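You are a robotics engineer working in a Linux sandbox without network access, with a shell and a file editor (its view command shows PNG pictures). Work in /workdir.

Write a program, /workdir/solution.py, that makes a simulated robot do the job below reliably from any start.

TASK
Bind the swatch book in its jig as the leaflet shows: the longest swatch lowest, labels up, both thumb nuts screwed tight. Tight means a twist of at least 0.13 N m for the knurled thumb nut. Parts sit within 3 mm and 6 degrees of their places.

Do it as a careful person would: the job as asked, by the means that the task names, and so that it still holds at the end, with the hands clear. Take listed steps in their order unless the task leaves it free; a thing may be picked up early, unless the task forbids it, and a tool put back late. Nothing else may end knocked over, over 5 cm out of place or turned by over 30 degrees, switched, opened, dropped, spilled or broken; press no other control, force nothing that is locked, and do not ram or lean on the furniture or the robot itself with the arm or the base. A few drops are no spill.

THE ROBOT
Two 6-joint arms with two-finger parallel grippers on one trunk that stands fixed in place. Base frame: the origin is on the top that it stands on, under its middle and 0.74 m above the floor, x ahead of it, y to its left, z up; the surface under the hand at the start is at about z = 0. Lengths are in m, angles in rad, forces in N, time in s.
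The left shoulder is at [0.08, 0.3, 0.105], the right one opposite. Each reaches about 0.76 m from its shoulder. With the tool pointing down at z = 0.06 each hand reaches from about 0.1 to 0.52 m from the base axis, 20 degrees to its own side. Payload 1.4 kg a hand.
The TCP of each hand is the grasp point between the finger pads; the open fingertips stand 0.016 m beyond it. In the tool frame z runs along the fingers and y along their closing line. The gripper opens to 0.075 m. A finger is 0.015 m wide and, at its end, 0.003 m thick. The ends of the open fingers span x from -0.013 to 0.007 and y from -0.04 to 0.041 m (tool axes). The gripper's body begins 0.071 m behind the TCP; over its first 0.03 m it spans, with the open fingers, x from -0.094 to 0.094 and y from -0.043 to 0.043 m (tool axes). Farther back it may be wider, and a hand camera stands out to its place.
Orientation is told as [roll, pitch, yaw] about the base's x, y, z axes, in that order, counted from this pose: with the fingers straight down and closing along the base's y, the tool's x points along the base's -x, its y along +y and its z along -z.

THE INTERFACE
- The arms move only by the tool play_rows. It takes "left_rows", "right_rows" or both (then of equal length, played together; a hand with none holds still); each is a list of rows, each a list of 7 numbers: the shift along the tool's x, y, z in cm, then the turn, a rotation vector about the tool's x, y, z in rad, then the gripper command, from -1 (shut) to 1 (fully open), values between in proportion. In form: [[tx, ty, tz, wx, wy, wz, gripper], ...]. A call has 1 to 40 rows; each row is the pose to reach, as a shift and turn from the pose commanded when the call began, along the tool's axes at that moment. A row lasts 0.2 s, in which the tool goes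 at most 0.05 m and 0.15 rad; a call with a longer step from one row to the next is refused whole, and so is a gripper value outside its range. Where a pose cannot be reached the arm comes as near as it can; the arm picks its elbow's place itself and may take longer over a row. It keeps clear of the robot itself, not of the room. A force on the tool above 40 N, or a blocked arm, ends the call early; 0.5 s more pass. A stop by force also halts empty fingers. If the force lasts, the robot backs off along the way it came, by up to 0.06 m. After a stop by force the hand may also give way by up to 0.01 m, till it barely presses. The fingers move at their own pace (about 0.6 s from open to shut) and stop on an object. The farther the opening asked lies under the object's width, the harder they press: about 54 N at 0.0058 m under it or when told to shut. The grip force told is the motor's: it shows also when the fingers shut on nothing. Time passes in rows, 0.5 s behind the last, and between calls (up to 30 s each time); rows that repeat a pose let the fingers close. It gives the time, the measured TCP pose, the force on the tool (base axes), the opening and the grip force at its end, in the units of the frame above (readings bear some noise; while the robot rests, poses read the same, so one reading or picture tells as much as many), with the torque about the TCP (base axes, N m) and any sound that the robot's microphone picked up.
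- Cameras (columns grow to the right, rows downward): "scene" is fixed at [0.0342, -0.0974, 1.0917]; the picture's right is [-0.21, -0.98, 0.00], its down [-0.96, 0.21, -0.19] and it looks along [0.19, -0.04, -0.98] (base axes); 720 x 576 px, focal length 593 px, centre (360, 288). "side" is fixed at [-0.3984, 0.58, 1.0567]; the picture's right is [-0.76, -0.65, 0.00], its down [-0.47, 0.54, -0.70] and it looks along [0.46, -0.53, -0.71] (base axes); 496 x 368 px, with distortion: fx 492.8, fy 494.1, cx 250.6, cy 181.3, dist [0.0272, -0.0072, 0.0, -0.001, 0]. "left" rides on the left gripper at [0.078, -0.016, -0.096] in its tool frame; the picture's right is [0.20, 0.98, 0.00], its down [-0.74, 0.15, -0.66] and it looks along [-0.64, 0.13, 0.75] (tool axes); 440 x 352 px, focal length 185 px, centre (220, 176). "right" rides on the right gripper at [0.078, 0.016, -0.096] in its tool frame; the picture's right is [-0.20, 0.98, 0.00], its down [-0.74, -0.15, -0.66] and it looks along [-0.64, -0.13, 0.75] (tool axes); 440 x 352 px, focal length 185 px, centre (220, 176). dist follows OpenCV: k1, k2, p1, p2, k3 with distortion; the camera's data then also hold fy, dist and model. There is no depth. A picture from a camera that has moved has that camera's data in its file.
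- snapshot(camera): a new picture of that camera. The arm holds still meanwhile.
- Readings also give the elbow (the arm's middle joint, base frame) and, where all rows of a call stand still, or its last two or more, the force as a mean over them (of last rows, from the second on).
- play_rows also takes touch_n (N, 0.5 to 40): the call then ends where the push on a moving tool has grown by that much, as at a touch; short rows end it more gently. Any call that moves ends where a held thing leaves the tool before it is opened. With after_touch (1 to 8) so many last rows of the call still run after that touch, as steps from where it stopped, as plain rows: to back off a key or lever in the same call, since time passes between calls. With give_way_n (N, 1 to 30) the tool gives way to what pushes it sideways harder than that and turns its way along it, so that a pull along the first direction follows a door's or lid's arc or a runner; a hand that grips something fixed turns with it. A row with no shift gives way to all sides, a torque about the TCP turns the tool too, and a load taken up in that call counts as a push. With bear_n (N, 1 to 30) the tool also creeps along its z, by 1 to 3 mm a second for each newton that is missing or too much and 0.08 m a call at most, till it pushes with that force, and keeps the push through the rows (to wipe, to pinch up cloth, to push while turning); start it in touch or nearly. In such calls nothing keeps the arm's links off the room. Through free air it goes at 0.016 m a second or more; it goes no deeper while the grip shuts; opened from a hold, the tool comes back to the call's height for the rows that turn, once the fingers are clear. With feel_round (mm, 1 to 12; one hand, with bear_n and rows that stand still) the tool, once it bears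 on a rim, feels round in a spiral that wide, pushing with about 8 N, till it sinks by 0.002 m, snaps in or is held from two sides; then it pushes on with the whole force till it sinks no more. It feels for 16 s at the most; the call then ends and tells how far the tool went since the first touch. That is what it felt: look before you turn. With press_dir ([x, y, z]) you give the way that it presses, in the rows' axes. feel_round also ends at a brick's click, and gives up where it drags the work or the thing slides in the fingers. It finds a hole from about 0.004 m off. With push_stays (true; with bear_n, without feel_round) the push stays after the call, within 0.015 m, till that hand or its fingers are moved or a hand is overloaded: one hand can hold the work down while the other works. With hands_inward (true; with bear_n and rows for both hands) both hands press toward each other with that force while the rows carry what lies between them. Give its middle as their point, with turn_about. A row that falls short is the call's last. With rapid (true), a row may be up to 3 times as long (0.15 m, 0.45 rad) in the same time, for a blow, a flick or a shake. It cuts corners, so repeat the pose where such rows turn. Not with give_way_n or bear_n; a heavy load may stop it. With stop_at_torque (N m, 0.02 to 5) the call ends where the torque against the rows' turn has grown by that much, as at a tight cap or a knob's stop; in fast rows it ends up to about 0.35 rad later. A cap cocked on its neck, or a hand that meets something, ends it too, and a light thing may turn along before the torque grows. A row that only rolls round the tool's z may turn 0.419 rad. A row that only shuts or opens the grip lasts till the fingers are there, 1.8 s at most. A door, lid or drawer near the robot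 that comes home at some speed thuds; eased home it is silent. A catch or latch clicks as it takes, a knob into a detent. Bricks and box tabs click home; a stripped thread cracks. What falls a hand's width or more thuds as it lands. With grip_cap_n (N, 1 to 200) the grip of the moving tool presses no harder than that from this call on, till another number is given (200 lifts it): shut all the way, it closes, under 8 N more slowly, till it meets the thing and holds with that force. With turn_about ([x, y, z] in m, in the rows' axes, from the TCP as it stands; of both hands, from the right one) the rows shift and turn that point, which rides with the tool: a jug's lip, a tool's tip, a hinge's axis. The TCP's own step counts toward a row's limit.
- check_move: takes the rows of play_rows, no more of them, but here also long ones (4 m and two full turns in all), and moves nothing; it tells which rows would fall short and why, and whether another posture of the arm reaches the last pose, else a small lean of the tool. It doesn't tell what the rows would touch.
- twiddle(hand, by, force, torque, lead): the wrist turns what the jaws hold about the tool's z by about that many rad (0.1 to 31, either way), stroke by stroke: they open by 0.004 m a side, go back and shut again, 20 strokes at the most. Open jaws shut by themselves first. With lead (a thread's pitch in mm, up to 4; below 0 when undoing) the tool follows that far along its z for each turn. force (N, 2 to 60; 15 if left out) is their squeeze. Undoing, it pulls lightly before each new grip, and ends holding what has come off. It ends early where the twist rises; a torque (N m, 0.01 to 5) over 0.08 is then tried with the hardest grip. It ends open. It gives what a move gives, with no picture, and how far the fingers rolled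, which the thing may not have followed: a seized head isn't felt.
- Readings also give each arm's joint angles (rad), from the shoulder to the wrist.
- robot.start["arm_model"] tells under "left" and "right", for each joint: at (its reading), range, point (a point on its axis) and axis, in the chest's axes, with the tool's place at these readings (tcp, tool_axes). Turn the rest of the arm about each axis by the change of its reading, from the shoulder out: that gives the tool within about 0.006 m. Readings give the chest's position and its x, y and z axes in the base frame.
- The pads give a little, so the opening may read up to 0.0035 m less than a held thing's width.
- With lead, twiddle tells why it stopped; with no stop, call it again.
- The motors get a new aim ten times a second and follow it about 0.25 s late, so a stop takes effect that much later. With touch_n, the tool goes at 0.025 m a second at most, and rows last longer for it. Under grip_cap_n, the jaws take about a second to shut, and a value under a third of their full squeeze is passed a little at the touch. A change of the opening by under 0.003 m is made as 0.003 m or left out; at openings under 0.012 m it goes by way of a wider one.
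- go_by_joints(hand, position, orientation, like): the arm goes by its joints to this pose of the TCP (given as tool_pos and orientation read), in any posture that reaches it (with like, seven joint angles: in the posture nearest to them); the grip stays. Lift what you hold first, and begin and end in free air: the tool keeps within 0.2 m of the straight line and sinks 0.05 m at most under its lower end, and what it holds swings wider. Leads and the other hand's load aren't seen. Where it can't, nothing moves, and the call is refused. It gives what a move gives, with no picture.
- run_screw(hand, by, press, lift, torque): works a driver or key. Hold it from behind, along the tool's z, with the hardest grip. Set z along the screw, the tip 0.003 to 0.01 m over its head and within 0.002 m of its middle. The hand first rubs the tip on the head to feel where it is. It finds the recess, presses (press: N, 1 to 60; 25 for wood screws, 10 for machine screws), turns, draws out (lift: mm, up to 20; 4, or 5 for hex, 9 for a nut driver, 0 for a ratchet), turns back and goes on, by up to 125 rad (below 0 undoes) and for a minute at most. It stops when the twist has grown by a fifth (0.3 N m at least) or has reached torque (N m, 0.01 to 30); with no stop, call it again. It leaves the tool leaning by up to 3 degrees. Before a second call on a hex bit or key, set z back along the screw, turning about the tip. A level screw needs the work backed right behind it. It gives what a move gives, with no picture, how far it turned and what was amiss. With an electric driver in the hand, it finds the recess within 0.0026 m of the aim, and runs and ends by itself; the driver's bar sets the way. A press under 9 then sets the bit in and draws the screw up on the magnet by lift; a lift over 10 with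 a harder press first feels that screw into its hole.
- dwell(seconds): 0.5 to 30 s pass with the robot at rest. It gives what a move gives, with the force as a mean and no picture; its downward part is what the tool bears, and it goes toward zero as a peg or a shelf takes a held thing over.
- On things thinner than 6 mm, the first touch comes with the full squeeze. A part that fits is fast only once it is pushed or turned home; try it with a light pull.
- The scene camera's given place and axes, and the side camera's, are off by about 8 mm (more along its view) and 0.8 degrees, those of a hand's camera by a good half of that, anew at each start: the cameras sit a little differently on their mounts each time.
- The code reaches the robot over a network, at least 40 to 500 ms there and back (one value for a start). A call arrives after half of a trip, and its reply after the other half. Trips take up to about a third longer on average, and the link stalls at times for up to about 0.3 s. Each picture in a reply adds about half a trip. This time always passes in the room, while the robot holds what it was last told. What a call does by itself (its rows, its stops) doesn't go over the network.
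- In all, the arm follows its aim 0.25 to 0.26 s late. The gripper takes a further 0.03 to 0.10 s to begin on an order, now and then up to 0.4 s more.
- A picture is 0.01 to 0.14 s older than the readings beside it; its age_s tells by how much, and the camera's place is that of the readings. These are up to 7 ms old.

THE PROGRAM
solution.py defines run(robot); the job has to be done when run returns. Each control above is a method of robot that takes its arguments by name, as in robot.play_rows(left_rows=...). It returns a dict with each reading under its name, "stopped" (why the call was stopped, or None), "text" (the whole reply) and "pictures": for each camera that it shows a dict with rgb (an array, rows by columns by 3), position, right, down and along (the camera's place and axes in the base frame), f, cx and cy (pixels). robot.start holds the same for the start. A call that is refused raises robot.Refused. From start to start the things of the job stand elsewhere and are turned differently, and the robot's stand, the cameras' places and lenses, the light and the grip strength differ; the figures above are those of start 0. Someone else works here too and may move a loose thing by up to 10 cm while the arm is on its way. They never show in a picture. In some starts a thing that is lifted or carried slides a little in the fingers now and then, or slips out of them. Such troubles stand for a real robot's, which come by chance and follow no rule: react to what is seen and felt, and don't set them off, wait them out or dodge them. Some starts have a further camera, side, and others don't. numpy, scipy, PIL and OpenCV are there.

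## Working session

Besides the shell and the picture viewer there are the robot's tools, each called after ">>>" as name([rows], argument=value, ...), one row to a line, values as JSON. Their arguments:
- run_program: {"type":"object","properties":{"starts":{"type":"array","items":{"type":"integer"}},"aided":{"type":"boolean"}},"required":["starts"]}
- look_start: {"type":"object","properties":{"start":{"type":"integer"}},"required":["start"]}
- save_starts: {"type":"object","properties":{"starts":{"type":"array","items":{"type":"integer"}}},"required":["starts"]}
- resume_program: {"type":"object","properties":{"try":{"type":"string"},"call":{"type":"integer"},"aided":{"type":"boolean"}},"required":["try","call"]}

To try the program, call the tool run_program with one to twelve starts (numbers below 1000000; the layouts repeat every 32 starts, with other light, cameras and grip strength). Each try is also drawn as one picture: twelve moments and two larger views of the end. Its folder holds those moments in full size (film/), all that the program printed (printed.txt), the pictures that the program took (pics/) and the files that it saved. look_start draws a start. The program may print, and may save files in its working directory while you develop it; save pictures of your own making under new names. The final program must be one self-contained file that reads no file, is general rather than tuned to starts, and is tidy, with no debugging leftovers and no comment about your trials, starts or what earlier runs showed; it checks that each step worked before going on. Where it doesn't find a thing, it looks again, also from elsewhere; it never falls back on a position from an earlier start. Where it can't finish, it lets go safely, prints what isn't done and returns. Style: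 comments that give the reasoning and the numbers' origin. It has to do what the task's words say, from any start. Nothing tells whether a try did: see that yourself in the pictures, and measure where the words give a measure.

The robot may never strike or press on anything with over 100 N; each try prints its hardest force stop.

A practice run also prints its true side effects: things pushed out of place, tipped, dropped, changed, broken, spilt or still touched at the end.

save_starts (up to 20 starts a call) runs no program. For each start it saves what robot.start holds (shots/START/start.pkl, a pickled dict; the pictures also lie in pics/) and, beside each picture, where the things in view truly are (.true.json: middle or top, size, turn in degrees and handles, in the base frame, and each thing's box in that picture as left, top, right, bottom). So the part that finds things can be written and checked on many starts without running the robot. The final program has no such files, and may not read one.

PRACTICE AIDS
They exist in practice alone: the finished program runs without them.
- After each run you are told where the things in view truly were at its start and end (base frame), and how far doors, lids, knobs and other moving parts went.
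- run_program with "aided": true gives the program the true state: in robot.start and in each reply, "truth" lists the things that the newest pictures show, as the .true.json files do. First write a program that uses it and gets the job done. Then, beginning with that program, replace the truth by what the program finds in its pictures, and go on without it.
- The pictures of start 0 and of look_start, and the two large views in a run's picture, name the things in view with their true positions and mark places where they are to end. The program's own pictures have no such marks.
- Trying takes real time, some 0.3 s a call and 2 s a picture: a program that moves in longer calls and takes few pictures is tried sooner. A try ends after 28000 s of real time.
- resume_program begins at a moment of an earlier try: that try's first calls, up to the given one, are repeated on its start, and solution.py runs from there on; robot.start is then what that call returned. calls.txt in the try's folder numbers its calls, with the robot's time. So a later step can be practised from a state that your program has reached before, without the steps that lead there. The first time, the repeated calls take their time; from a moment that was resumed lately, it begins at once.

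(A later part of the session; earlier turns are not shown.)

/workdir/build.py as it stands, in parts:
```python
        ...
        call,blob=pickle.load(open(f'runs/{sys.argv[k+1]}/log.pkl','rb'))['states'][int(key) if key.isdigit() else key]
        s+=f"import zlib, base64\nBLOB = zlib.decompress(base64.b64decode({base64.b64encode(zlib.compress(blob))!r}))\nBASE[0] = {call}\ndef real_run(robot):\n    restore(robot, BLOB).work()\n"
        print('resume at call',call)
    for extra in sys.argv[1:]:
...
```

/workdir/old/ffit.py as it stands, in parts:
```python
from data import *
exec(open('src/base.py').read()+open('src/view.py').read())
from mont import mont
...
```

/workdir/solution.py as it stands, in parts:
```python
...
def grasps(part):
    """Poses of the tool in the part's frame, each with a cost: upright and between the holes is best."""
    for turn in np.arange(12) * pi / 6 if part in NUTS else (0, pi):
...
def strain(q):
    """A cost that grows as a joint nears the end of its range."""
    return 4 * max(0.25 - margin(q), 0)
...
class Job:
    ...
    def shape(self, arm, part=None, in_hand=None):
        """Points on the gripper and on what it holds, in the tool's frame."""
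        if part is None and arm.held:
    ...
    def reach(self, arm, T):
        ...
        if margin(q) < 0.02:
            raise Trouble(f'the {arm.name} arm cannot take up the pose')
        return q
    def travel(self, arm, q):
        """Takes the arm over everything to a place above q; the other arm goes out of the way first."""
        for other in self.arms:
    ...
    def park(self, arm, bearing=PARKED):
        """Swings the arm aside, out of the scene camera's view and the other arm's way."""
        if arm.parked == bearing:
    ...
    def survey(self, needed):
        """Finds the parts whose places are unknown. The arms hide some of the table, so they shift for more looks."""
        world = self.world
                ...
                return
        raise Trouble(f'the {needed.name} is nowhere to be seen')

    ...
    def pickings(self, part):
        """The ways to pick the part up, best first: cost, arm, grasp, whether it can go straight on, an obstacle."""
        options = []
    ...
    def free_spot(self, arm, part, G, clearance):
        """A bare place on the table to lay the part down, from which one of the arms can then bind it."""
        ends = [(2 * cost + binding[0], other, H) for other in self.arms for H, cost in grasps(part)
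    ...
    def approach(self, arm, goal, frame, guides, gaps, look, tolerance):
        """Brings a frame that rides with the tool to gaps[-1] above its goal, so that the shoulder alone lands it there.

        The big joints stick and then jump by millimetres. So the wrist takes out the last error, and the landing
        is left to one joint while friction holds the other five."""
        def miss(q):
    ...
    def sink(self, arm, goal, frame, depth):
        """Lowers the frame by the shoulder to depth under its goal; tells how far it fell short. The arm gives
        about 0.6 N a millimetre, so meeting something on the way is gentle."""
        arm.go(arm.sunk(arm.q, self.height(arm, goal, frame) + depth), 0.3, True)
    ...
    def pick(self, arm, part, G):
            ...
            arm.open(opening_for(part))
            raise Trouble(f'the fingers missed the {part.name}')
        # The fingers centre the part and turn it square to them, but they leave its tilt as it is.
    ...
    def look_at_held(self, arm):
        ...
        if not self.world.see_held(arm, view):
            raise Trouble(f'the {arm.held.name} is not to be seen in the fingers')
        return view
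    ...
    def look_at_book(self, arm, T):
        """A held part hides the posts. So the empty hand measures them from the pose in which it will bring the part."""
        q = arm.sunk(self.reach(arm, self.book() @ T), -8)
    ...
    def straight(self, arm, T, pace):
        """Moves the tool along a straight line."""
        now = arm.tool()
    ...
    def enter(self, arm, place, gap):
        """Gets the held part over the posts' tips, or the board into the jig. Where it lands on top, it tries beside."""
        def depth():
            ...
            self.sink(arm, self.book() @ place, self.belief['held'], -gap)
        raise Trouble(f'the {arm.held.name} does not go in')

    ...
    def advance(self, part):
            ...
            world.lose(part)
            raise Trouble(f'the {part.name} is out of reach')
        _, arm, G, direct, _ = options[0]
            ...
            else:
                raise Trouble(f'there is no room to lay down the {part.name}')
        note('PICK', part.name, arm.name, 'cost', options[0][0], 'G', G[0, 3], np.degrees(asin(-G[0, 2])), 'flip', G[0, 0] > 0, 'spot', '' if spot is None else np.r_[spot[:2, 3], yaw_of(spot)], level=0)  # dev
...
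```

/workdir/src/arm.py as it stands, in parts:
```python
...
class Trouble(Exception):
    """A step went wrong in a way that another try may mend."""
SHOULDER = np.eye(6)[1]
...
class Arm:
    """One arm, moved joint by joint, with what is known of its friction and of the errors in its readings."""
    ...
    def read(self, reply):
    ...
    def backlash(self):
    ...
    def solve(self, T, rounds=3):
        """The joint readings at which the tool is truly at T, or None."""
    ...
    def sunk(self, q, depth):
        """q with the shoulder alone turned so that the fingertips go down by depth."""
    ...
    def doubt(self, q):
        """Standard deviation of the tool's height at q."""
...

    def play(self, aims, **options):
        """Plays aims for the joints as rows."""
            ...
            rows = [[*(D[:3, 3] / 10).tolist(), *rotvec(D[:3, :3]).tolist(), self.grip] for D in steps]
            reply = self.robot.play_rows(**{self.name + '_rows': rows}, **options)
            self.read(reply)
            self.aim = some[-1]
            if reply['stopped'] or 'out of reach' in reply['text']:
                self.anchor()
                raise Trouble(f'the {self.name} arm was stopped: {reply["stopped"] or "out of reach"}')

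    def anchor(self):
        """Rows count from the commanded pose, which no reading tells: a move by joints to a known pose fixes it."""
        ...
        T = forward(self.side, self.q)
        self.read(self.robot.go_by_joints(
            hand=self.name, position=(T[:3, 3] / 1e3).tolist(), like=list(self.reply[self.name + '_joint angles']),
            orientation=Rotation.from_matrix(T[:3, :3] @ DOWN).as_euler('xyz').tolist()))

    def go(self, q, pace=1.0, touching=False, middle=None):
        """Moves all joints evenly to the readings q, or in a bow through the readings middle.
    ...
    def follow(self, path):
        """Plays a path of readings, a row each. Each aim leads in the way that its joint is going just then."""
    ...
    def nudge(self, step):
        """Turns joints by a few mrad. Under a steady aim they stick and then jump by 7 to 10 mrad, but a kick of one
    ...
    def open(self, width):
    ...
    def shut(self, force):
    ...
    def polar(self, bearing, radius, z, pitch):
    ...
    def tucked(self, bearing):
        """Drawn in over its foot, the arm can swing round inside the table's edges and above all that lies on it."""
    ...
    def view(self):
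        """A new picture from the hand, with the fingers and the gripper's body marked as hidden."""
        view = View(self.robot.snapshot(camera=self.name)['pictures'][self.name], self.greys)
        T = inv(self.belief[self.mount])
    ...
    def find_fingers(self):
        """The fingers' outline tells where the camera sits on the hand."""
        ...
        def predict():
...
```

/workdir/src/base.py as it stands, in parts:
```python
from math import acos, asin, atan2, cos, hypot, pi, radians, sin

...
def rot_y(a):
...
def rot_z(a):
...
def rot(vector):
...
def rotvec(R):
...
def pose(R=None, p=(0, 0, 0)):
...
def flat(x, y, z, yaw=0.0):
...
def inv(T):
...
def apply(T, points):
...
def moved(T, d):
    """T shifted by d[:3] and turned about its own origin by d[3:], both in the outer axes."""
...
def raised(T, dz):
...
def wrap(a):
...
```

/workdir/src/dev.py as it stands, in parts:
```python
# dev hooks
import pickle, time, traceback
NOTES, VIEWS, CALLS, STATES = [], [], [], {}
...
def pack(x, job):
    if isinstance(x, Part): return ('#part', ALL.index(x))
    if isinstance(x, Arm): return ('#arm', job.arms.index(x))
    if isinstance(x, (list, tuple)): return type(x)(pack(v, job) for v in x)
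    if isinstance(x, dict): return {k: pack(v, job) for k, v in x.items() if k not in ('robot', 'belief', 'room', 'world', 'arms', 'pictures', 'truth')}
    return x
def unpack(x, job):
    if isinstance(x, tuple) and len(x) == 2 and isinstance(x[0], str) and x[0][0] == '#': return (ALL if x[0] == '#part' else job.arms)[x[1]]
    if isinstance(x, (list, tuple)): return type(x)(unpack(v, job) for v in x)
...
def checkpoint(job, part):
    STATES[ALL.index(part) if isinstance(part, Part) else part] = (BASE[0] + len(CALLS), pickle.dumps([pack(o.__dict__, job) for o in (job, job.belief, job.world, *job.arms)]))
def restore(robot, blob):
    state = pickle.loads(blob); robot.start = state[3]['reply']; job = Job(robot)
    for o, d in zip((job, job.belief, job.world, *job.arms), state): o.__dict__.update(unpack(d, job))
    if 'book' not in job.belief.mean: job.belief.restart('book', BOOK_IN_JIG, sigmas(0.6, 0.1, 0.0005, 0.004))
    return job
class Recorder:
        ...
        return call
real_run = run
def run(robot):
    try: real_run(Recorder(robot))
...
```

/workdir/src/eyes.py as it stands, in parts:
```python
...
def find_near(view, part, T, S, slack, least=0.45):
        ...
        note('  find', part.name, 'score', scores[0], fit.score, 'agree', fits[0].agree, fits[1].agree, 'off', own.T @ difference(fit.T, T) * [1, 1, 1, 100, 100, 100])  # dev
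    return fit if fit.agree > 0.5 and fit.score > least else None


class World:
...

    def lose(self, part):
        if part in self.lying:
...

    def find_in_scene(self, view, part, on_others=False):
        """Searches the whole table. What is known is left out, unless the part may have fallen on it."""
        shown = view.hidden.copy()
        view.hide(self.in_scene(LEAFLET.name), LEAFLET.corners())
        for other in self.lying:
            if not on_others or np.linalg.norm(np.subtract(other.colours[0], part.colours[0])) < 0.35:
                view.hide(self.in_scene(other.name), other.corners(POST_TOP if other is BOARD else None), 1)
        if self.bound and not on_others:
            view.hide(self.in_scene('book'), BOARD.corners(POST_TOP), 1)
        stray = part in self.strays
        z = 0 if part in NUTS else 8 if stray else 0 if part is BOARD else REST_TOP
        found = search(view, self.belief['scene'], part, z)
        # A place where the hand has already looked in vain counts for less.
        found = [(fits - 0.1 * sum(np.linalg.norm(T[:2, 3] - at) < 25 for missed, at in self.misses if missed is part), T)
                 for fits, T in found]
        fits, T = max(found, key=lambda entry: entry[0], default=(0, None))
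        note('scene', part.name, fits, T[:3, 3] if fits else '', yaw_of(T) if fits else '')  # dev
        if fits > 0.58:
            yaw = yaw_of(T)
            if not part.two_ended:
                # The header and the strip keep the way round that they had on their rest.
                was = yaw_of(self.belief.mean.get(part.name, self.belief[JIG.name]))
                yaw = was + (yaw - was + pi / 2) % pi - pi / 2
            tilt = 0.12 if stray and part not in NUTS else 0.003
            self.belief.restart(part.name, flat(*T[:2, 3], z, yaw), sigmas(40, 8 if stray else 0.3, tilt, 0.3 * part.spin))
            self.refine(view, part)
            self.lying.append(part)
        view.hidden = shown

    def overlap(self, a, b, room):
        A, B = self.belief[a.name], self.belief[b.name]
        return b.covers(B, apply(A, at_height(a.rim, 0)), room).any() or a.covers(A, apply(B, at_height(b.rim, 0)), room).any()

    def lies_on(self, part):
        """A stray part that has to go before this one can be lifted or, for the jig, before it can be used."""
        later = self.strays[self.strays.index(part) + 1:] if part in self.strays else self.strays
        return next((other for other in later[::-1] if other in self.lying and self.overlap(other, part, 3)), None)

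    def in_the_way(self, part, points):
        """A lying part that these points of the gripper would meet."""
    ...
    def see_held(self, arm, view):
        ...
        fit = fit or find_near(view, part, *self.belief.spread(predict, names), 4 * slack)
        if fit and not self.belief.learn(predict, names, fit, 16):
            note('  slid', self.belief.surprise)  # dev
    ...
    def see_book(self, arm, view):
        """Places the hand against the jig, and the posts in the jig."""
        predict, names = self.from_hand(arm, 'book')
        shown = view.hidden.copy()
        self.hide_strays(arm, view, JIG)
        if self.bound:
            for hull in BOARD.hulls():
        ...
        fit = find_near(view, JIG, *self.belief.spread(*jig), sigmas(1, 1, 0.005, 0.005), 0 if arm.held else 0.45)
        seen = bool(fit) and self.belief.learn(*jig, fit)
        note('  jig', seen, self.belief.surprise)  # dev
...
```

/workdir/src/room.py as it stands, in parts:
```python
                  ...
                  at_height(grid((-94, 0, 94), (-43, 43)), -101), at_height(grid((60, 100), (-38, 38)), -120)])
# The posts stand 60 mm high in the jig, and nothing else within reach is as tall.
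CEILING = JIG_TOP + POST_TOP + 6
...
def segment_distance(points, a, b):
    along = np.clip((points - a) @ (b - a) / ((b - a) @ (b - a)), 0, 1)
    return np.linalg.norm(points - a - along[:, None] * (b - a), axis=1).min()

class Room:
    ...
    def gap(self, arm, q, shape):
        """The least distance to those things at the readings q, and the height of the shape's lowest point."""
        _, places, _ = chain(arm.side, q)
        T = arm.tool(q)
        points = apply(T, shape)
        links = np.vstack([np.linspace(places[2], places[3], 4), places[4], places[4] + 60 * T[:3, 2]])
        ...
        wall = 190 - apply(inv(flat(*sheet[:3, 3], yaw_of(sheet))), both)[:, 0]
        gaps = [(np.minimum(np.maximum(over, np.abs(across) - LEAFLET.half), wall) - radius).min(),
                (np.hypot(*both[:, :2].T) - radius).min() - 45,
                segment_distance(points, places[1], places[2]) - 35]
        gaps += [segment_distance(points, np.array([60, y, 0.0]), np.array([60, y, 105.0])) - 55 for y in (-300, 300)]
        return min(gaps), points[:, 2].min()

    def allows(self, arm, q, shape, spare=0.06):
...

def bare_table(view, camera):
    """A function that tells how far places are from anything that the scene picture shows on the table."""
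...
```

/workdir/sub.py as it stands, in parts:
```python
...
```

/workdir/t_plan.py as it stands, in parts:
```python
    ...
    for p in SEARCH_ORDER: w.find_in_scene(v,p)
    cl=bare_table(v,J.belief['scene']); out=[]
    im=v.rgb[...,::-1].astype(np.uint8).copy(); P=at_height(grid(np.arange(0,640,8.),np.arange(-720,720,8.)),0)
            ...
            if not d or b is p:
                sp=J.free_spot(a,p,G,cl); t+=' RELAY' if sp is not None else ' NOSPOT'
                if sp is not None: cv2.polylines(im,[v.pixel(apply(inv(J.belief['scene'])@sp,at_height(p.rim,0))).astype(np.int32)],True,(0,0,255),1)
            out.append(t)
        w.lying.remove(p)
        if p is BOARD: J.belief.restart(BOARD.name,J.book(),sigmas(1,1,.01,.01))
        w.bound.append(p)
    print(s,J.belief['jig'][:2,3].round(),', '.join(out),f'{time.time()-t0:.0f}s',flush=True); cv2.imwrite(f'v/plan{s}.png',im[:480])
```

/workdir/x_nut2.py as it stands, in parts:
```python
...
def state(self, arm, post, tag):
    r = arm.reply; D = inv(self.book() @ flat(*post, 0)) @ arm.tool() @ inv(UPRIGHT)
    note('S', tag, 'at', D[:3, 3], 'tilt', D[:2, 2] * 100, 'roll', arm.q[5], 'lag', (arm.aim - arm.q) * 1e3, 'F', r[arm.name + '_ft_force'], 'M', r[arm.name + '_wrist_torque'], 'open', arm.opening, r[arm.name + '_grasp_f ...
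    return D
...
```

```bash
cd /workdir; python - <<'E'
from sub import sub
R='src/room.py'
sub(R,'''# The posts stand 60 mm high''','''# The robot refuses poses in which the gripper nears its own body. These balls (x, y, z, radius; left hand, camera
# first) give the same limit as its check_move does, to about 6 mm.
BALLS = np.array([[79, -19, -84, 21], [82, -16, -115, 24], [-11, 45, -63, 31], [-3, -48, -57, 26], [-89, -45, -81, 18],
                  [-101, 56, -128, 24], [-7, 38, -6, 22], [4, -37, 29, 17], [-44, 0, -166, 40]], float)
# The posts stand 60 mm high''')
sub(R,"    return np.linalg.norm(points - a - along[:, None] * (b - a), axis=1).min()","    return np.linalg.norm(points - a - along[:, None] * (b - a), axis=1)")
sub(R,'''        _, places, _ = chain(arm.side, q)
        T = arm.tool(q)
''','''        _, places, read = chain(arm.side, q)
        T = arm.tool(q)
''')
sub(R,'''        gaps = [(np.minimum(np.maximum(over, np.abs(across) - LEAFLET.half), wall) - radius).min(),
                (np.hypot(*both[:, :2].T) - radius).min() - 45,
                segment_distance(points, places[1], places[2]) - 35]
        gaps += [segment_distance(points, np.array([60, y, 0.0]), np.array([60, y, 105.0])) - 55 for y in (-300, 300)]
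        return min(gaps), points[:, 2].min()
''','''        foot = places[0] * [1, 1, 0]
        gaps = [np.minimum(np.maximum(over, np.abs(across) - LEAFLET.half), wall) - radius,
                np.hypot(*both[:, :2].T) - radius - 45, segment_distance(points, places[1], places[2]) - 30]
        gaps += [segment_distance(points * [1, side, 1], foot, places[0]) - 45 for side in (1, -1)]
        # The aims that the robot checks lead the readings by some 8 mm.
        balls, sizes = apply(read, BALLS[:, :3] * [1, arm.side, 1]), BALLS[:, 3] + 8
        gaps += [distance - sizes for distance in (
            segment_distance(balls, foot, foot + [0, 0, 64]) - 41, segment_distance(balls, places[1], places[2]) - 21,
            np.linalg.norm(balls - places[1], axis=1) - 38, segment_distance(balls * [1, -1, 1], foot, places[0]) - 80,
            np.hypot(*balls[:, :2].T) - 55)]
        return min(map(np.min, gaps)), points[:, 2].min()
''')
E
cat > t_self4.py <<'E'
from t_self import *
class A:
    def __init__(s,side): s.side=side
    def tool(s,q): return forward(s.side,q)
b={JIG.name:flat(900,0,0),LEAFLET.name:flat(900,0,0)@pose(rot_y(-1))}
R=Room(b); sh=gripper_points(75)
g=np.array([R.gap(A(s),(x+y)/2,sh)[0] for s,x,y,_ in bad]); print(np.percentile(g,[0,5,25,50,75,90,95,99,100]).round())
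for i in np.argsort(-g)[:14]:
    s,x,y,arc=bad[i]; _,pl,T=chain(s,x); print(g[i].round(),arc,(T[:3,3]*[1,s,1]).round(),(pl[4]*[1,s,1]).round(),(pl[3]*[1,s,1]).round(),(pl[2]*[1,s,1]).round(),np.degrees(x*[s,1,1,1,s,s]).round())
E
python t_self4.py
```

```text
[-82. -69. -35. -14.  -7.  -5.  -3.   5.  28.]
28.0 True [128. 164.  13.] [118. 122. 180.] [120. 116. 254.] [ 49. 332. 363.] [-72. -12.  51.  55.  -5.  59.]
26.0 True [130. 145.  10.] [141. 211. 169.] [122. 232. 237.] [-41. 412. 306.] [-48. -40.  70.  38.  -5. -59.]
21.0 True [ 89. 114.  11.] [140. 169. 165.] [132. 183. 238.] [ 13. 377. 345.] [-58. -25.  64.  39. -11. -73.]
10.0 False [223. 358.  16.] [169. 305. 170.] [129. 303. 233.] [-118.  291.  279.] [  3. -49.  73.  33.   8.  37.]
9.0 True [190. 118.  21.] [141. 153. 182.] [121. 189. 243.] [  8. 394. 336.] [-61. -29.  64.  21.   6.  13.]
9.0 False [241. 193.  18.] [185. 198. 181.] [156. 222. 245.] [-27. 371. 334.] [-39. -30.  64.  25.  13.  -6.]
8.0 True [196. 236.  46.] [ 84. 226. 177.] [ 74. 256. 244.] [ -5. 496. 241.] [-72. -59.  72.  51.  30.  41.]
7.0 True [186. 381.  19.] [111. 364. 173.] [ 86. 332. 235.] [-73. 136. 233.] [ 51. -61.  74.  44.  -6. -42.]
5.0 False [141. 354.  11.] [182. 424. 162.] [197. 439. 233.] [ 46. 286. 366.] [ 46.  -9.  54.  61.   3. -42.]
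5.0 True [211. 216.  42.] [101. 236. 173.] [ 79. 270. 235.] [-57. 482. 222.] [-57. -64.  75.  45.  14.  77.]
4.0 True [ 31. 116.  50.] [ -9. 201. 194.] [  9. 227. 260.] [152. 432. 297.] [-125.  -43.   65.   42.   15.   63.]
4.0 True [ 115. -175.   37.] [ 124. -109.  196.] [117. -65. 255.] [ 81. 169. 344.] [-81.  25.   9.  19.  -6.  -3.]
3.0 True [163. 178.  43.] [138. 285. 175.] [105. 291. 241.] [-143.  339.  240.] [-11. -59.  73.  49. -23. -59.]
3.0 True [209. 321. 111.] [106. 259. 235.] [ 83. 280. 302.] [-99. 440. 231.] [-41. -61.  59.  67.  29.  62.]
```

```bash
cd /workdir; for s in 33 59 50 36; do grep -B1 ' PUT ' runs/014_start$s/notes.txt | grep find | cut -c1-120 | head -4; done; for s in 37 42 50; do grep -B4 'not to be seen in' runs/014_start$s/notes.txt | grep -E 'find back|TROUBLE the back'| cut -c1-130; done; grep -h 'find .*swatch\|find header\|find bind' runs/014_start{33,59,50}/notes.txt | awk '{for(i=1;i<=NF;i++) if($i=="score") print $4, $(i+2)}' | sort -k1,1 -k2,2n | awk '{a[$1]=a[$1]" "$2; n[$1]++} END{for(k in a){split(a[k],v," "); print k,n[k],v[1],v[2],v[3],v[int(n[k]/2)]}}'; grep -n -B12 -A3 'left the tool' runs/012_start36/notes.txt | cut -c1-140 | tail -30
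```

```text
1 69   find back board score 0.72 0.70 agree 0.36 0.25 off [1.05 -0.49 -0.35 -0.86 0.42 0.17]
1 105   find black swatch score 0.76 0.75 agree 0.48 0.39 off [-2.7 0.90 6.2 -1.00 6.0 -0.15]
1 197   find blue swatch score 0.78 0.78 agree 0.69 0.72 off [-1.77 1.74 -0.03 0.01 0.92 -0.20]
1 228   find green swatch score 0.77 0.76 agree 0.73 0.73 off [-0.81 -1.07 0.96 0.10 0.57 -0.86]
1 50   find back board score 0.68 0.67 agree 0.35 0.31 off [0.78 -0.22 -0.19 0.73 0.54 0.18]
1 96   find black swatch score 0.79 0.76 agree 0.63 0.63 off [-3.6 -0.67 7.0 1.21 7.0 1.39]
1 139   find blue swatch score 0.79 0.79 agree 0.84 0.85 off [-1.63 -0.90 3.6 0.71 5.2 0.98]
1 165   find green swatch score 0.78 0.78 agree 0.74 0.73 off [-0.12 -0.28 0.19 -0.68 0.26 -0.26]
1 158   find back board score 0.75 0.74 agree 0.40 0.21 off [0.78 0.45 -0.47 0.73 0.64 -0.24]
1 193   find black swatch score 0.78 0.72 agree 0.65 0.62 off [-3.2 -1.57 2.2 -0.01 3.4 -0.96]
1 220   find blue swatch score 0.79 0.79 agree 0.82 0.82 off [-1.68 -0.17 1.42 -0.50 1.78 -0.23]
1 258   find green swatch score 0.80 0.78 agree 0.55 0.57 off [0.71 0.40 0.19 -0.18 0.30 -0.26]
1 54   find back board score 0.77 0.76 agree 0.42 0.49 off [2.7 -0.93 -0.01 0.34 0.34 -0.58]
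1 70   find back board score 0.72 0.70 agree 0.39 0.37 off [0.11 0.03 -0.14 -0.29 0.02 0.05]
1 70   find back board score 0.72 0.70 agree 0.45 0.39 off [0.15 0.03 -0.14 -0.50 -0.00 0.03]
0 70 TROUBLE the back board is not to be seen in the fingers
1 121   find back board score 0.68 0.65 agree 0.49 0.40 off [1.62 0.16 0.15 -0.11 -1.65 0.09]
1 121   find back board score 0.68 0.65 agree 0.48 0.29 off [1.71 0.20 0.07 -0.10 -1.57 0.13]
0 121 TROUBLE the back board is not to be seen in the fingers
1 74   find back board score 0.68 0.67 agree 0.45 0.35 off [0.67 0.12 -0.48 0.27 0.09 0.17]
1 74   find back board score 0.69 0.67 agree 0.39 0.28 off [0.61 0.25 -0.56 0.77 0.36 0.44]
0 74 TROUBLE the back board is not to be seen in the fingers
1 131   find back board score 0.55 0.50 agree 0.48 0.34 off [0.37 0.20 -0.35 1.17 -0.28 -0.60]
1 131   find back board score 0.56 0.50 agree 0.47 0.16 off [0.42 0.19 -0.21 1.84 -0.29 -0.60]
0 131 TROUBLE the back board is not to be seen in the fingers
1 72   find back board score 0.74 0.69 agree 0.39 0.27 off [3.0 -0.22 0.43 0.03 -1.90 0.12]
1 72   find back board score 0.74 0.69 agree 0.39 0.27 off [3.4 -0.24 0.33 0.08 -1.81 0.11]
0 72 TROUBLE the back board is not to be seen in the fingers
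orange 34 0.57 0.60 0.61 0.70
binding 35 0.64 0.66 0.69 0.76
red 23 0.66 0.66 0.66 0.71
yellow 26 0.59 0.60 0.61 0.71
white 30 0.55 0.56 0.59 0.72
pink 40 0.61 0.61 0.61 0.64
header 24 0.61 0.61 0.62 0.68
black 24 0.63 0.63 0.64 0.69
green 22 0.62 0.65 0.65 0.68
blue 41 0.63 0.64 0.65 0.67
26-2 14    go [-0.99 355.4 -113.3 -163.0 -19.6 -1467.8] miss [0.82 -4.8 -0.40 -4.2 7.3 14.3] lead [-0.91 12.7 -20.9 -21.2 -11.0 -2.0]
27-1 16   find back board score 0.82 0.82 agree 0.26 0.74 off [-7.0 -22.3 3.7 -4.2 -2.0 4.7]
28-2 17    go [-43.3 17.1 226.2 -379.2 5.5 -100.9] miss [1.58 -0.94 -9.6 13.1 2.9 3.9] lead [-9.7 16.1 9.1 -18.3 19.9 -12.0]
29-1 18   find back board score 0.76 0.73 agree 0.87 0.87 off [1.04 0.39 1.68 -0.60 -0.47 -0.66]
30-2 19    go [3.4 56.0 20.0 -16.4 2.2 4.6] miss [3.7 -10.2 8.2 -5.6 -0.83 -3.4] lead [7.9 16.8 15.9 -27.4 17.9 7.4]
31-1 20   find back board score 0.75 0.68 agree 0.86 0.86 off [0.80 0.06 0.56 -0.27 -0.15 0.19]
32-1 20   trim [-1.03 0.45 -1.03 0.53] h 11.8
33-2 21    go [0.00 38.5 0.00 0.00 0.00 0.00] miss [-2.7 -1.10 0.18 -0.59 -2.3 -1.19] lead [-2.7 23.9 -5.2 -7.3 1.34 -1.95]
34-1 21   down, short 0.80
35-1 22   shut 59.2 21.5
36-2 23    go [0.00 -18.2 -29.0 47.2 -0.00 0.00] miss [-3.8 12.1 8.3 -15.4 0.02 -1.67] lead [-2.7 -10.9 -20.6 8.9 1.34 -1.95]
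37-2 24    go [3.8 -74.3 -201.5 270.8 -0.02 1.67] miss [1.32 14.8 -3.6 -6.2 -0.03 -0.58] lead [5.3 -10.9 -20.6 8.9 1.34 10.8]
38:0 26 TROUBLE the left arm was stopped: stopped in row 15 (left hand): the held thing left the tool; the commanded pose is now the measure
39-2 28    go [0.00 -479.1 196.8 230.8 15.9 1293.6] miss [-3.6 -6.7 -3.1 -10.2 -1.30 -5.8] lead [-3.2 -21.3 10.1 13.2 18.8 11.4]
40-2 29    go [2861.8 6.7 3.1 10.2 1.30 5.8] miss [-5.4 38.4 2.3 -1.86 16.4 9.6] lead [4.4 23.9 12.3 20.3 19.7 15.4]
41-2 30    go [5.4 617.9 -732.2 -24.6 -16.4 -9.6] miss [-2.3 -27.5 13.6 -8.1 5.7 -3.2] lead [8.2 2.0 -18.1 -23.5 -16.1 -14.7]
```

```bash
cd /workdir; cp src/job.py old/job_014.py; cp src/eyes.py old/eyes_014.py; python - <<'E'
from sub import sub
R,Y,A,D='src/room.py','src/eyes.py','src/arm.py','src/dev.py'
s=open(R).read(); s=s[:s.index('def bare_table')]+'''class Table:
    """What the scene picture shows of the table top, on a grid of 4 mm."""

    XS, YS = np.arange(0, 720, 4.0), np.arange(-720, 720, 4.0)

    def __init__(self, view, camera):
        uv = view.pixel(apply(inv(camera), at_height(grid(self.XS, self.YS), 0)))
        tints = lookup(view.tints, uv).reshape(len(self.XS), len(self.YS), 3)
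        window = np.ones((3, 3), np.uint8)
        even = (cv2.dilate(tints, window) - cv2.erode(tints, window)).max(2) < 0.14
        grey = (np.abs(tints - [-0.05, 0, 0]) < [0.4, 0.07, 0.09]).all(2)
        bare = np.pad(even & grey & view.shows(uv).reshape(even.shape), 1)
        distance = 4 * cv2.distanceTransform(bare.astype(np.uint8), cv2.DIST_L2, 5)[1:-1, 1:-1]
        # Only the largest patch is the table: a small one may be the top of something grey.
        _, patches = cv2.connectedComponents((distance > 6).astype(np.uint8))
        self.distance = distance * (patches == np.bincount(patches[patches > 0], minlength=2).argmax())
        self.coloured = (np.abs(tints - [-0.1, 0, 0]) > [0.6, 0.1, 0.14]).any(2).astype(np.float32)

    def at(self, image, points):
        return lookup(image, (points[..., 1::-1] - [self.YS[0], self.XS[0]]) / 4)
'''
open(R,'w').write(s)

sub(Y,"    return fit if fit.agree > 0.5 and fit.score > least else None\n","""    # Shadows and like colours can take an edge away; the part is still there if its colours and marks fit well.
    return fit if fit.agree > 0.3 and fit.score > (least if fit.agree > 0.5 else 0.6) else None
""")
sub(Y,'''    def lose(self, part):''','''    def post(self, nut):
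        """The post that the nut is on, or the next free one."""
        nuts = [part for part in self.bound if part in NUTS]
        return HOLES[nuts.index(nut) if nut in nuts else len(nuts)]

    def hide_nuts(self, view, book):
        for nut in NUTS:
            if nut in self.bound:
                view.hide(book @ flat(*self.post(nut), self.level()), nut.corners(POST_TOP - self.level() + nut.thick), 1)

    def lose(self, part):''')
s=open(Y).read()
a,b=s.index('    def find_in_scene'),s.index('    def overlap')
s=s[:a]+'''    def find_in_scene(self, view, part, on_others=False):
        """Searches the whole table. What is known is left out, unless the part may have fallen on it."""
        shown, camera = view.hidden.copy(), self.belief['scene']
        view.hide(self.in_scene(LEAFLET.name), LEAFLET.corners())
        self.hide_nuts(view, self.in_scene('book'))
        for other in self.lying:
            if not on_others or np.linalg.norm(np.subtract(other.colours[0], part.colours[0])) < 0.35:
                view.hide(self.in_scene(other.name), other.corners(POST_TOP if other is BOARD else None), 1)
        if self.bound and not on_others:
            view.hide(self.in_scene('book'), BOARD.corners(POST_TOP), 1)
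        # Each guess has a height, and how unsure that and the tilt are.
        if part in self.strays:
            guesses = [(0 if part in NUTS else 8, 8, 0.12)]
        else:
            guesses = [(0 if part in NUTS or part is BOARD else REST_TOP, 0.3, 0.003)]
        if self.bound and on_others:
            guesses.append((JIG_TOP + (self.level() + POST_TOP) / 2, 20, 0.2))
        found = []
        for guess, around in zip(guesses, (None, self.where('book')[:3, 3])):
            for fits, T in search(view, camera, part, guess[0], around, 120):
                on_book = len(guesses) > 1 and BOARD.covers(self.where('book'), apply(T, at_height(part.face, 0)), 0).mean() > 0.3
                if on_book == (around is not None):
                    # A place where the hand has already looked in vain counts for less.
                    fits -= 0.1 * sum(np.linalg.norm(T[:2, 3] - at) < 25 for missed, at in self.misses if missed is part)
                    found.append((fits, T, guess))
        fits, T, (z, height, tilt) = max(found, key=lambda entry: entry[0], default=(0, None, guesses[0]))
        note('scene', part.name, fits, T[:3, 3] if fits else '', yaw_of(T) if fits else '')  # dev
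        if fits > 0.58:
            yaw = yaw_of(T)
            if not part.two_ended:
                # The header and the strip keep the way round that they had on their rest.
                was = yaw_of(self.belief.mean.get(part.name, self.belief[JIG.name]))
                yaw = was + (yaw - was + pi / 2) % pi - pi / 2
            self.belief.restart(part.name, flat(*T[:2, 3], z, yaw), sigmas(40, height, tilt * part.spin, 0.3 * part.spin))
            self.refine(view, part)
            self.lying.append(part)
        view.hidden = shown

'''+s[b:]
open(Y,'w').write(s)
sub(Y,"        if fit and not self.belief.learn(predict, names, fit, 16):","        if fit and fit.agree > 0.5 and not self.belief.learn(predict, names, fit, 16):")
sub(Y,"""        predict, names = self.from_hand(arm, 'book')
        shown = view.hidden.copy()
""","""        predict, names = self.from_hand(arm, 'book')
        self.hide_nuts(view, predict())
        shown = view.hidden.copy()
""")
sub(Y,"        seen = bool(fit) and self.belief.learn(*jig, fit)","        seen = bool(fit) and fit.agree > 0.5 and self.belief.learn(*jig, fit)")
s=open(Y).read()+'''
    def see_in_place(self, arm, view, part, height):
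        """The height in the book at which the part is seen, near the given one; None if it is not in its place."""
        T, S = self.belief.spread(*self.from_hand(arm, 'book'))
        T = T @ flat(*(self.post(part) if part in NUTS else (0, 0)), height)
        fit = find_near(view, part, T, S, sigmas(1, 2.5, 0.01, 0.001) if part in NUTS else sigmas(1.5, 2, 0.03, 0.03))
        off = difference(inv(T) @ fit.T, np.eye(4)) if fit else np.full(6, 99.0)
        note('  in place', part.name, height, 'off', off * [1, 1, 1, 100, 100, 100])  # dev
        # A board that has missed the jig's seat lies on a fence or the pin, 6 mm higher. A card can only be on both
        # posts or far off, but a dark one's far end is hard to tell from the dark one under it.
        limits = sigmas(3.5, 2.5, 0.035, 0.035) if part is BOARD else sigmas(5, 9, 0.1, 0.08)
        return height + off[2] if (np.abs(off) < limits).all() else None
'''
open(Y,'w').write(s)

sub(A,"""            reply = self.robot.play_rows(**{self.name + '_rows': rows}, **options)
            self.read(reply)
""","""            try:
                reply = self.robot.play_rows(**{self.name + '_rows': rows}, **options)
            except self.robot.Refused as refusal:
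                raise Trouble(f'the {self.name} arm refused a move: {refusal}') from None
            self.read(reply)
""")
sub(A,"""        self.read(self.robot.go_by_joints(
            hand=self.name, position=(T[:3, 3] / 1e3).tolist(), like=list(self.reply[self.name + '_joint angles']),
            orientation=Rotation.from_matrix(T[:3, :3] @ DOWN).as_euler('xyz').tolist()))
""","""        with suppress(self.robot.Refused):
            self.read(self.robot.go_by_joints(
                hand=self.name, position=(T[:3, 3] / 1e3).tolist(), like=list(self.reply[self.name + '_joint angles']),
                orientation=Rotation.from_matrix(T[:3, :3] @ DOWN).as_euler('xyz').tolist()))
""")
sub('src/base.py',"from math import","from contextlib import suppress\nfrom math import")
E
cat > src/job.py <<'E'


# ---------------------------------------------------------------------------------------------- the job
CARRY_GRIP = 25
# The fingers slip on the knurl at about 0.009 N m for each newton of grip, so the grip limits the twist: the light one
# can't force a thread that has started badly, and the firm one gives 0.3 N m, twice what the task asks.
LIGHT_GRIP, FIRM_GRIP, TIGHT = 12, 35, 0.13
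# The thread's pitch, and how far the post's tip enters a nut before the thread takes.
PITCH, LEAD_IN = 1.0, 2.0
PARKED = 2.35
# Holes and jig leave 1.1 mm of play, so tries 1.4 mm apart miss no place. Lengthwise the camera errs most.
PECKS = [(0, 0), (1.4, 0), (-1.4, 0), (0.7, 1.2), (-0.7, -1.2), (-0.7, 1.2), (0.7, -1.2), (2.7, 0), (-2.7, 0)]


def grasps(part):
    """Poses of the tool in the part's frame, each with a cost: upright and between the holes is best."""
    for turn in np.arange(12) * pi / 6 if part in NUTS else (0, pi):
        for pitch in np.radians((0, -10, 10, -20, 20, -30, 30, -42)):
            R = rot_z(turn) @ rot_y(pitch) @ DOWN
            pad, lowest = R @ [0, 0, 12], (FINGER @ R.T)[:, 2].min()
            for rank, x in enumerate(part.grips):
                yield pose(R, (x - pad[0], -pad[1], -part.reach_below - lowest)), 4 * pitch ** 2 + 0.25 * rank


UPRIGHT = next(grasps(NUTS[0]))[0]


def turn_of(tool):
    return yaw_of(tool @ pose(DOWN))


def strain(q):
    """A cost that grows as a joint nears the end of its range."""
    return 4 * max(0.25 - margin(q), 0)


def opening_for(part):
    return min(2 * part.half + 15, 75)


def holds(arm, part):
    # The pads give by up to 3.5 mm.
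    return -4 < arm.opening - 2 * part.half < 2


class Job:
    def __init__(self, robot):
        self.robot, self.belief = robot, Belief()
        self.arms = [Arm(robot, self.belief, name) for name in ('left', 'right')]
        self.room, self.world, self.table = Room(self.belief), World(self.belief), None
        self.greys, self.failed, self.sweeps, self.tight = [], [], {}, []
        self.rehearsed, self.origin, self.fallen, self.free_twist = (None, None), None, None, 0.12

    # ------------------------------------------------------------------------------------------ getting about
    def shape(self, arm, part=None, in_hand=None):
        """Points on the gripper and on what it holds, in the tool's frame."""
        if part is None and arm.held:
            part, in_hand = arm.held, self.belief['held']
        if part is None:
            return gripper_points(arm.opening)
        return np.vstack([gripper_points(opening_for(part)), apply(in_hand, at_height(part.rim[::4], 0))])

    def reach(self, arm, T):
        q = arm.solve(T)
        if margin(q) < 0.02:
            raise Trouble(f'the {arm.name} arm cannot take up the pose')
        return q

    def travel(self, arm, q):
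        """Takes the arm over everything to a place above q; the other arm goes out of the way first."""
        for other in self.arms:
            if other is not arm:
                self.park(other)
        if arm.parked:
            arm.parked = False
            arm.go(arm.tucked(arm.q[0]), 1.5)
            arm.go(self.tucked_near(arm, q), 1.5)
        shape = self.shape(arm)
        # The posts are the tallest thing within reach, till a nut sits on one.
        floor = JIG_TOP + POST_TOP + 6 + NUTS[0].thick * (STRIP in self.world.bound) + min(2.5 * arm.doubt(q), 30)
        start, end = (self.room.lifted(arm, at, shape, floor) for at in (arm.q, q))
        if np.abs(start - arm.q).max() > 0.01:
            arm.go(self.room.lifted(arm, arm.q, shape, self.room.gap(arm, arm.q, shape)[1] + 12), 0.5, True)
            arm.go(start)
        for stop in self.room.route(arm, start, end, shape, floor):
            arm.go(stop, 1.0 if arm.held else 1.4)

    @staticmethod
    def tucked_near(arm, q):
        # Further inwards than 0.6 rad the tucked wrist would come near the camera's pole.
        return arm.tucked(arm.side * max(arm.side * q[0], -0.6))

    def park(self, arm, bearing=PARKED):
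        """Swings the arm aside, out of the scene camera's view and the other arm's way."""
        if arm.parked == bearing:
            return
        if arm.parked or JIG.name not in self.belief.mean:
            arm.go(arm.tucked(arm.q[0]), 1.5)
        else:
            self.travel(arm, self.tucked_near(arm, arm.q))
        arm.parked = True
        arm.go(arm.tucked(arm.side * bearing), 1.5)
        if bearing == PARKED:
            arm.go(arm.polar(arm.side * bearing, 380, 160, -0.2), 1.5)
        arm.parked = bearing

    def survey(self, needed):
        """Finds the parts whose places are unknown. The arms hide some of the table, so they shift for more looks."""
        world = self.world
        for bearing in (PARKED, 1.5, 0.3):
            for arm in self.arms:
                self.park(arm, bearing)
            view = View(self.robot.snapshot(camera='scene')['pictures']['scene'], self.greys)
            if JIG.name not in self.belief.mean and not world.find_jig(view):
                continue
            for part in SEARCH_ORDER:
                if part not in world.lying + world.bound:
                    world.find_in_scene(view, part, on_others=part.name in self.belief.mean)
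            if needed not in world.lying and needed.name not in self.belief.mean:
                world.lose(needed)
                world.find_in_scene(view, needed, on_others=True)
            if bearing == PARKED or self.table is None:
                self.table = Table(view, self.belief['scene'])
            if needed in world.lying:
                return
        raise Trouble(f'the {needed.name} is nowhere to be seen')

    # ------------------------------------------------------------------------------------------ planning
    def book(self):
        return self.world.where('book')

    def sweep(self, arm, nut):
        """The first and the last turn of the widest clockwise stroke that the hand can make about the nut's post."""
        if (arm, nut) not in self.sweeps:
            turns = np.arange(64) * -pi / 32
            qs = [arm.solve(self.book() @ flat(*self.world.post(nut), POST_TOP - 3, turn) @ UPRIGHT, 1) for turn in turns]
            free = [self.room.allows(arm, q, gripper_points(40), 0.07) for q in qs]
            runs = [(next(n for n in range(64) if not free[(k + n) % 64]), turns[k]) for k in range(64)]
            count, first = max(runs)
            self.sweeps[arm, nut] = first, first - max(count - 1, 0) * pi / 32
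        return self.sweeps[arm, nut]

    def binding(self, arm, part, G):
        """The cost of binding the part from the grasp G, and its pose over the book; None if it can't be done."""
        if part in NUTS:
            first, last = self.sweep(arm, part)
            if G[2, 2] > -cos(0.08) or first - last < 1.2:
                return None
            return 4.2 / (first - last) - 1, flat(*self.world.post(part), POST_TOP, first - turn_of(G))
        # The domed pin begins to guide the board a little above the fences.
        place = flat(0, 0, FENCE + 1.2 if part is BOARD else POST_TOP)
        qs = [arm.solve(self.book() @ T @ G, 1) for T in (place, flat(0, 0, self.world.level()))]
        if all(self.room.allows(arm, q, self.shape(arm, part, inv(G))) for q in qs):
            return max(map(strain, qs)), place
        return None

    def pickings(self, part):
        """The ways to pick the part up, best first: cost, arm, grasp, whether it can go straight on, an obstacle."""
        options, lies, fingers = [], self.belief[part.name], gripper_points(opening_for(part))
        for arm in self.arms:
            for G, cost in grasps(part):
                q = arm.solve(lies @ G, 1)
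                if not self.room.allows(arm, q, fingers, 0.06 + 0.4 * min(arm.unsure(), 0.15)):
                    continue
                points = apply(lies @ G, fingers)
                obstacle = self.world.in_the_way(part, points)
                binding = self.binding(arm, part, G)
                cost += strain(q) + (cost + binding[0] if binding else 3) + 20 * bool(obstacle) + 0.1 * bool(arm.parked)
                # Beside a part on the table the fingertips may land on the jig or a rest.
                low = points[points[:, 2] < REST_TOP - 3]
                cost += 3 * self.table.at(self.table.coloured, low).mean() if len(low) else 0
                for other, r, before in self.failed:
                    cost += 1.5 * (other is arm) * np.exp(-(np.abs(q - r).max() / 0.3) ** 2)
                    cost += 1.5 * np.exp(-(min(np.linalg.norm(points[0] - tip) for tip in before) / 10) ** 2)
                options.append((cost, arm, G, bool(binding), obstacle))
        return sorted(options, key=lambda option: option[0])

    def free_spot(self, arm, part, G):
        """A bare place on the table to lay the part down, from which one of the arms can then bind it."""
        ends = [(2 * cost + binding[0], other, H) for other in self.arms for H, cost in grasps(part)
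                if (binding := self.binding(other, part, H))]
        ends = sorted(ends, key=lambda end: end[0])[:24]
        outline = at_height(np.vstack([part.rim[::2, :2], part.face]), 0)
        middles, options = grid(np.arange(60, 520, 20), np.arange(-560, 561, 20)), []
        known = [(other, self.belief[other.name]) for other in self.world.lying + [JIG] if other is not part]
        for yaw in np.arange(24) * pi / 12:
            points = (outline @ rot_z(yaw).T)[None] + at_height(middles, 0)[:, None]
            room = self.table.at(self.table.distance, points).min(1)
            for other, T in known:
                room[other.covers(T, points.reshape(-1, 3), 14).reshape(len(middles), -1).any(1)] = 0
            for middle, free in zip(middles[room > 12], room[room > 12]):
                T = flat(*middle, 0, yaw)
                q = arm.solve(T @ G, 0)
                if margin(q) > 0.08:
                    cost = strain(q) + 8 / free + np.linalg.norm(middle - self.book()[:2, 3]) / 600
                    onward = [(end + strain(r), other, r) for end, other, H in ends if margin(r := other.solve(T @ H, 0)) > 0.08]
                    options += [(cost + end, T, q, other, r) for end, other, r in onward]
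        for _, T, q, other, r in sorted(options, key=lambda option: option[0])[:3000]:
            if self.room.allows(arm, q, self.shape(arm, part, inv(G))) and self.room.allows(other, r, gripper_points(75), 0.13):
                return T
        return None

    # ------------------------------------------------------------------------------------------ fine moves
    def approach(self, arm, goal, frame, guides, gaps, look, tolerance):
        """Brings a frame that rides with the tool to gaps[-1] above its goal, so that the shoulder alone lands it there.

        The big joints stick and then jump by millimetres. So the wrist takes out the last error, and the landing
        is left to one joint while friction holds the other five."""
        def miss(q):
            lean = np.where(SHOULDER, 1, arm.lean)
            for _ in range(3):
                off = apply(inv(goal()) @ arm.tool(q, lean) @ frame(), guides) - guides
                q = arm.sunk(q, off[:, 2].mean())
            return off[:, :2].ravel()

        def step_to(gap):
            arm.go(arm.sunk(self.reach(arm, goal() @ inv(frame())), -gap), 0.6)

        for gap in gaps:
            step_to(gap)
            look()
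        for _ in range(3):
            moved_by = np.abs(miss(arm.q)).max()
            for _ in range(10):
                error, height = miss(arm.q), self.height(arm, goal(), frame())
                note('  trim', error, 'h', height)  # dev
                if height < gaps[-1] - 4.5:
                    self.sink(arm, goal(), frame(), -gaps[-1])
                    continue
                if np.abs(error).max() < tolerance:
                    break
                slope = np.array([miss(arm.q + 0.01 * way) - error for way in np.eye(6)[3:]]).T / 0.01
                step = np.linalg.solve(slope.T @ slope + 20 * np.eye(3), -slope.T @ error)
                if np.abs(step[:2]).max() > 0.025 or height > 2 * gaps[-1]:
                    step_to(gaps[-1])
                    continue
                wanted = np.abs(step) * np.abs(slope).max(0) > 0.45 * tolerance
                step += arm.backlash()[3:] * (np.sign(step) - arm.lean[3:])
                arm.nudge(np.r_[0, 0, 0, wanted * np.clip(step, -0.016, 0.016)])
            if moved_by < max(tolerance, 1.2):
                break
            look()

    @staticmethod
    def height(arm, goal, frame):
        return (inv(goal) @ arm.tool() @ frame)[2, 3]

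    def sink(self, arm, goal, frame, depth):
        """Lowers the frame by the shoulder to depth under its goal; tells how far it fell short. The arm gives
        about 0.6 N a millimetre, so meeting something on the way is gentle."""
        arm.go(arm.sunk(arm.q, self.height(arm, goal, frame) + depth), 0.3, True)
        return self.height(arm, goal, frame) + depth

    def straight(self, arm, T, pace):
        """Moves the tool along a straight line."""
        now = arm.tool()
        arm.go(self.reach(arm, T), pace, True, self.reach(arm, moved(now, difference(T, now) / 2)))

    # ------------------------------------------------------------------------------------------ handling
    def pick(self, arm, part, G):
        pad = flat(*(G @ [0, 0, 12, 1])[:2], 0)
        frame = inv(G) @ pad

        def goal():
            return self.belief[part.name] @ pad

        def look():
            self.world.see_lying(arm, part)

        # Till this way of picking has worked, it counts as one that failed.
        T = self.belief[part.name] @ G
        self.failed.append((arm, self.reach(arm, T), apply(T, [tip[0] for tip in Fingers(opening_for(part)).both(FINGER)])))
        self.travel(arm, self.failed[-1][1])
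        arm.open(opening_for(part))
        look()
        guides = np.zeros((1, 3)) if part in NUTS else at_height(HOLES, 0)
        self.approach(arm, goal, lambda: frame, guides, (part.thick + 28, part.thick + 8), look, 1.2)
        short = self.sink(arm, goal(), frame, 0)
        if short > 1:
            short = self.sink(arm, goal(), frame, short) - short
        note('  down, short', short)  # dev
        if short > 3.5:
            raise Trouble(f'the fingers meet something beside the {part.name}')
        arm.shut(CARRY_GRIP)
        note('  shut', arm.opening, arm.reply[arm.name + '_grasp_force'])  # dev
        if not holds(arm, part):
            arm.open(opening_for(part))
            raise Trouble(f'the fingers missed the {part.name}')
        # The fingers centre the part and turn it square to them, but they leave its tilt as it is.
        held = inv(arm.tool()) @ self.belief[part.name]
        turn = rotvec(held[:3, :3] @ G[:3, :3])
        held = pose(rot(turn - held[:3, 2] * (held[:3, 2] @ turn)) @ G[:3, :3].T, held[:3, 3] * [1, 0, 1])
        self.belief.restart('held', held, np.array([0.8, 0.4, 0.8, 0.008, 0.02, 0.01 * part.spin]))
        arm.held, self.origin = part, self.belief[part.name]
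        self.world.lying.remove(part)
        self.look_at_held(arm)

    def look_at_held(self, arm):
        view = arm.view()
        if not self.world.see_held(arm, view):
            raise Trouble(f'the {arm.held.name} is not to be seen in the fingers')
        return view

    def let_go(self, arm):
        """Eases the arm first, so that it does not spring when the part is free."""
        part, arm.held = arm.held, None
        self.fallen = part
        self.world.lose(part)
        arm.go(arm.q, 1.0, True)
        arm.open(opening_for(part))

    def lay_down(self, arm, spot):
        part = arm.held
        self.travel(arm, self.reach(arm, spot @ inv(self.belief['held'])))
        self.world.see_held(arm, arm.view())
        held = self.belief['held']
        q = self.reach(arm, spot @ inv(held))
        gap = 6 + min(2.5 * arm.doubt(q), 15)
        arm.go(arm.sunk(q, -gap), 0.6)
        for depth in np.arange(4 - gap, gap + 8, 4):
            if self.sink(arm, spot, held, depth) > 3.5:
                break
        T = arm.tool() @ held
        note('  laid', T[:3, 3], 'depth', depth)  # dev
        self.let_go(arm)
        self.belief.restart(part.name, pose(spot[:3, :3], (*T[:2, 3], spot[2, 3])), sigmas(5, 0.5, 0.005 * part.spin, 0.05 * part.spin))
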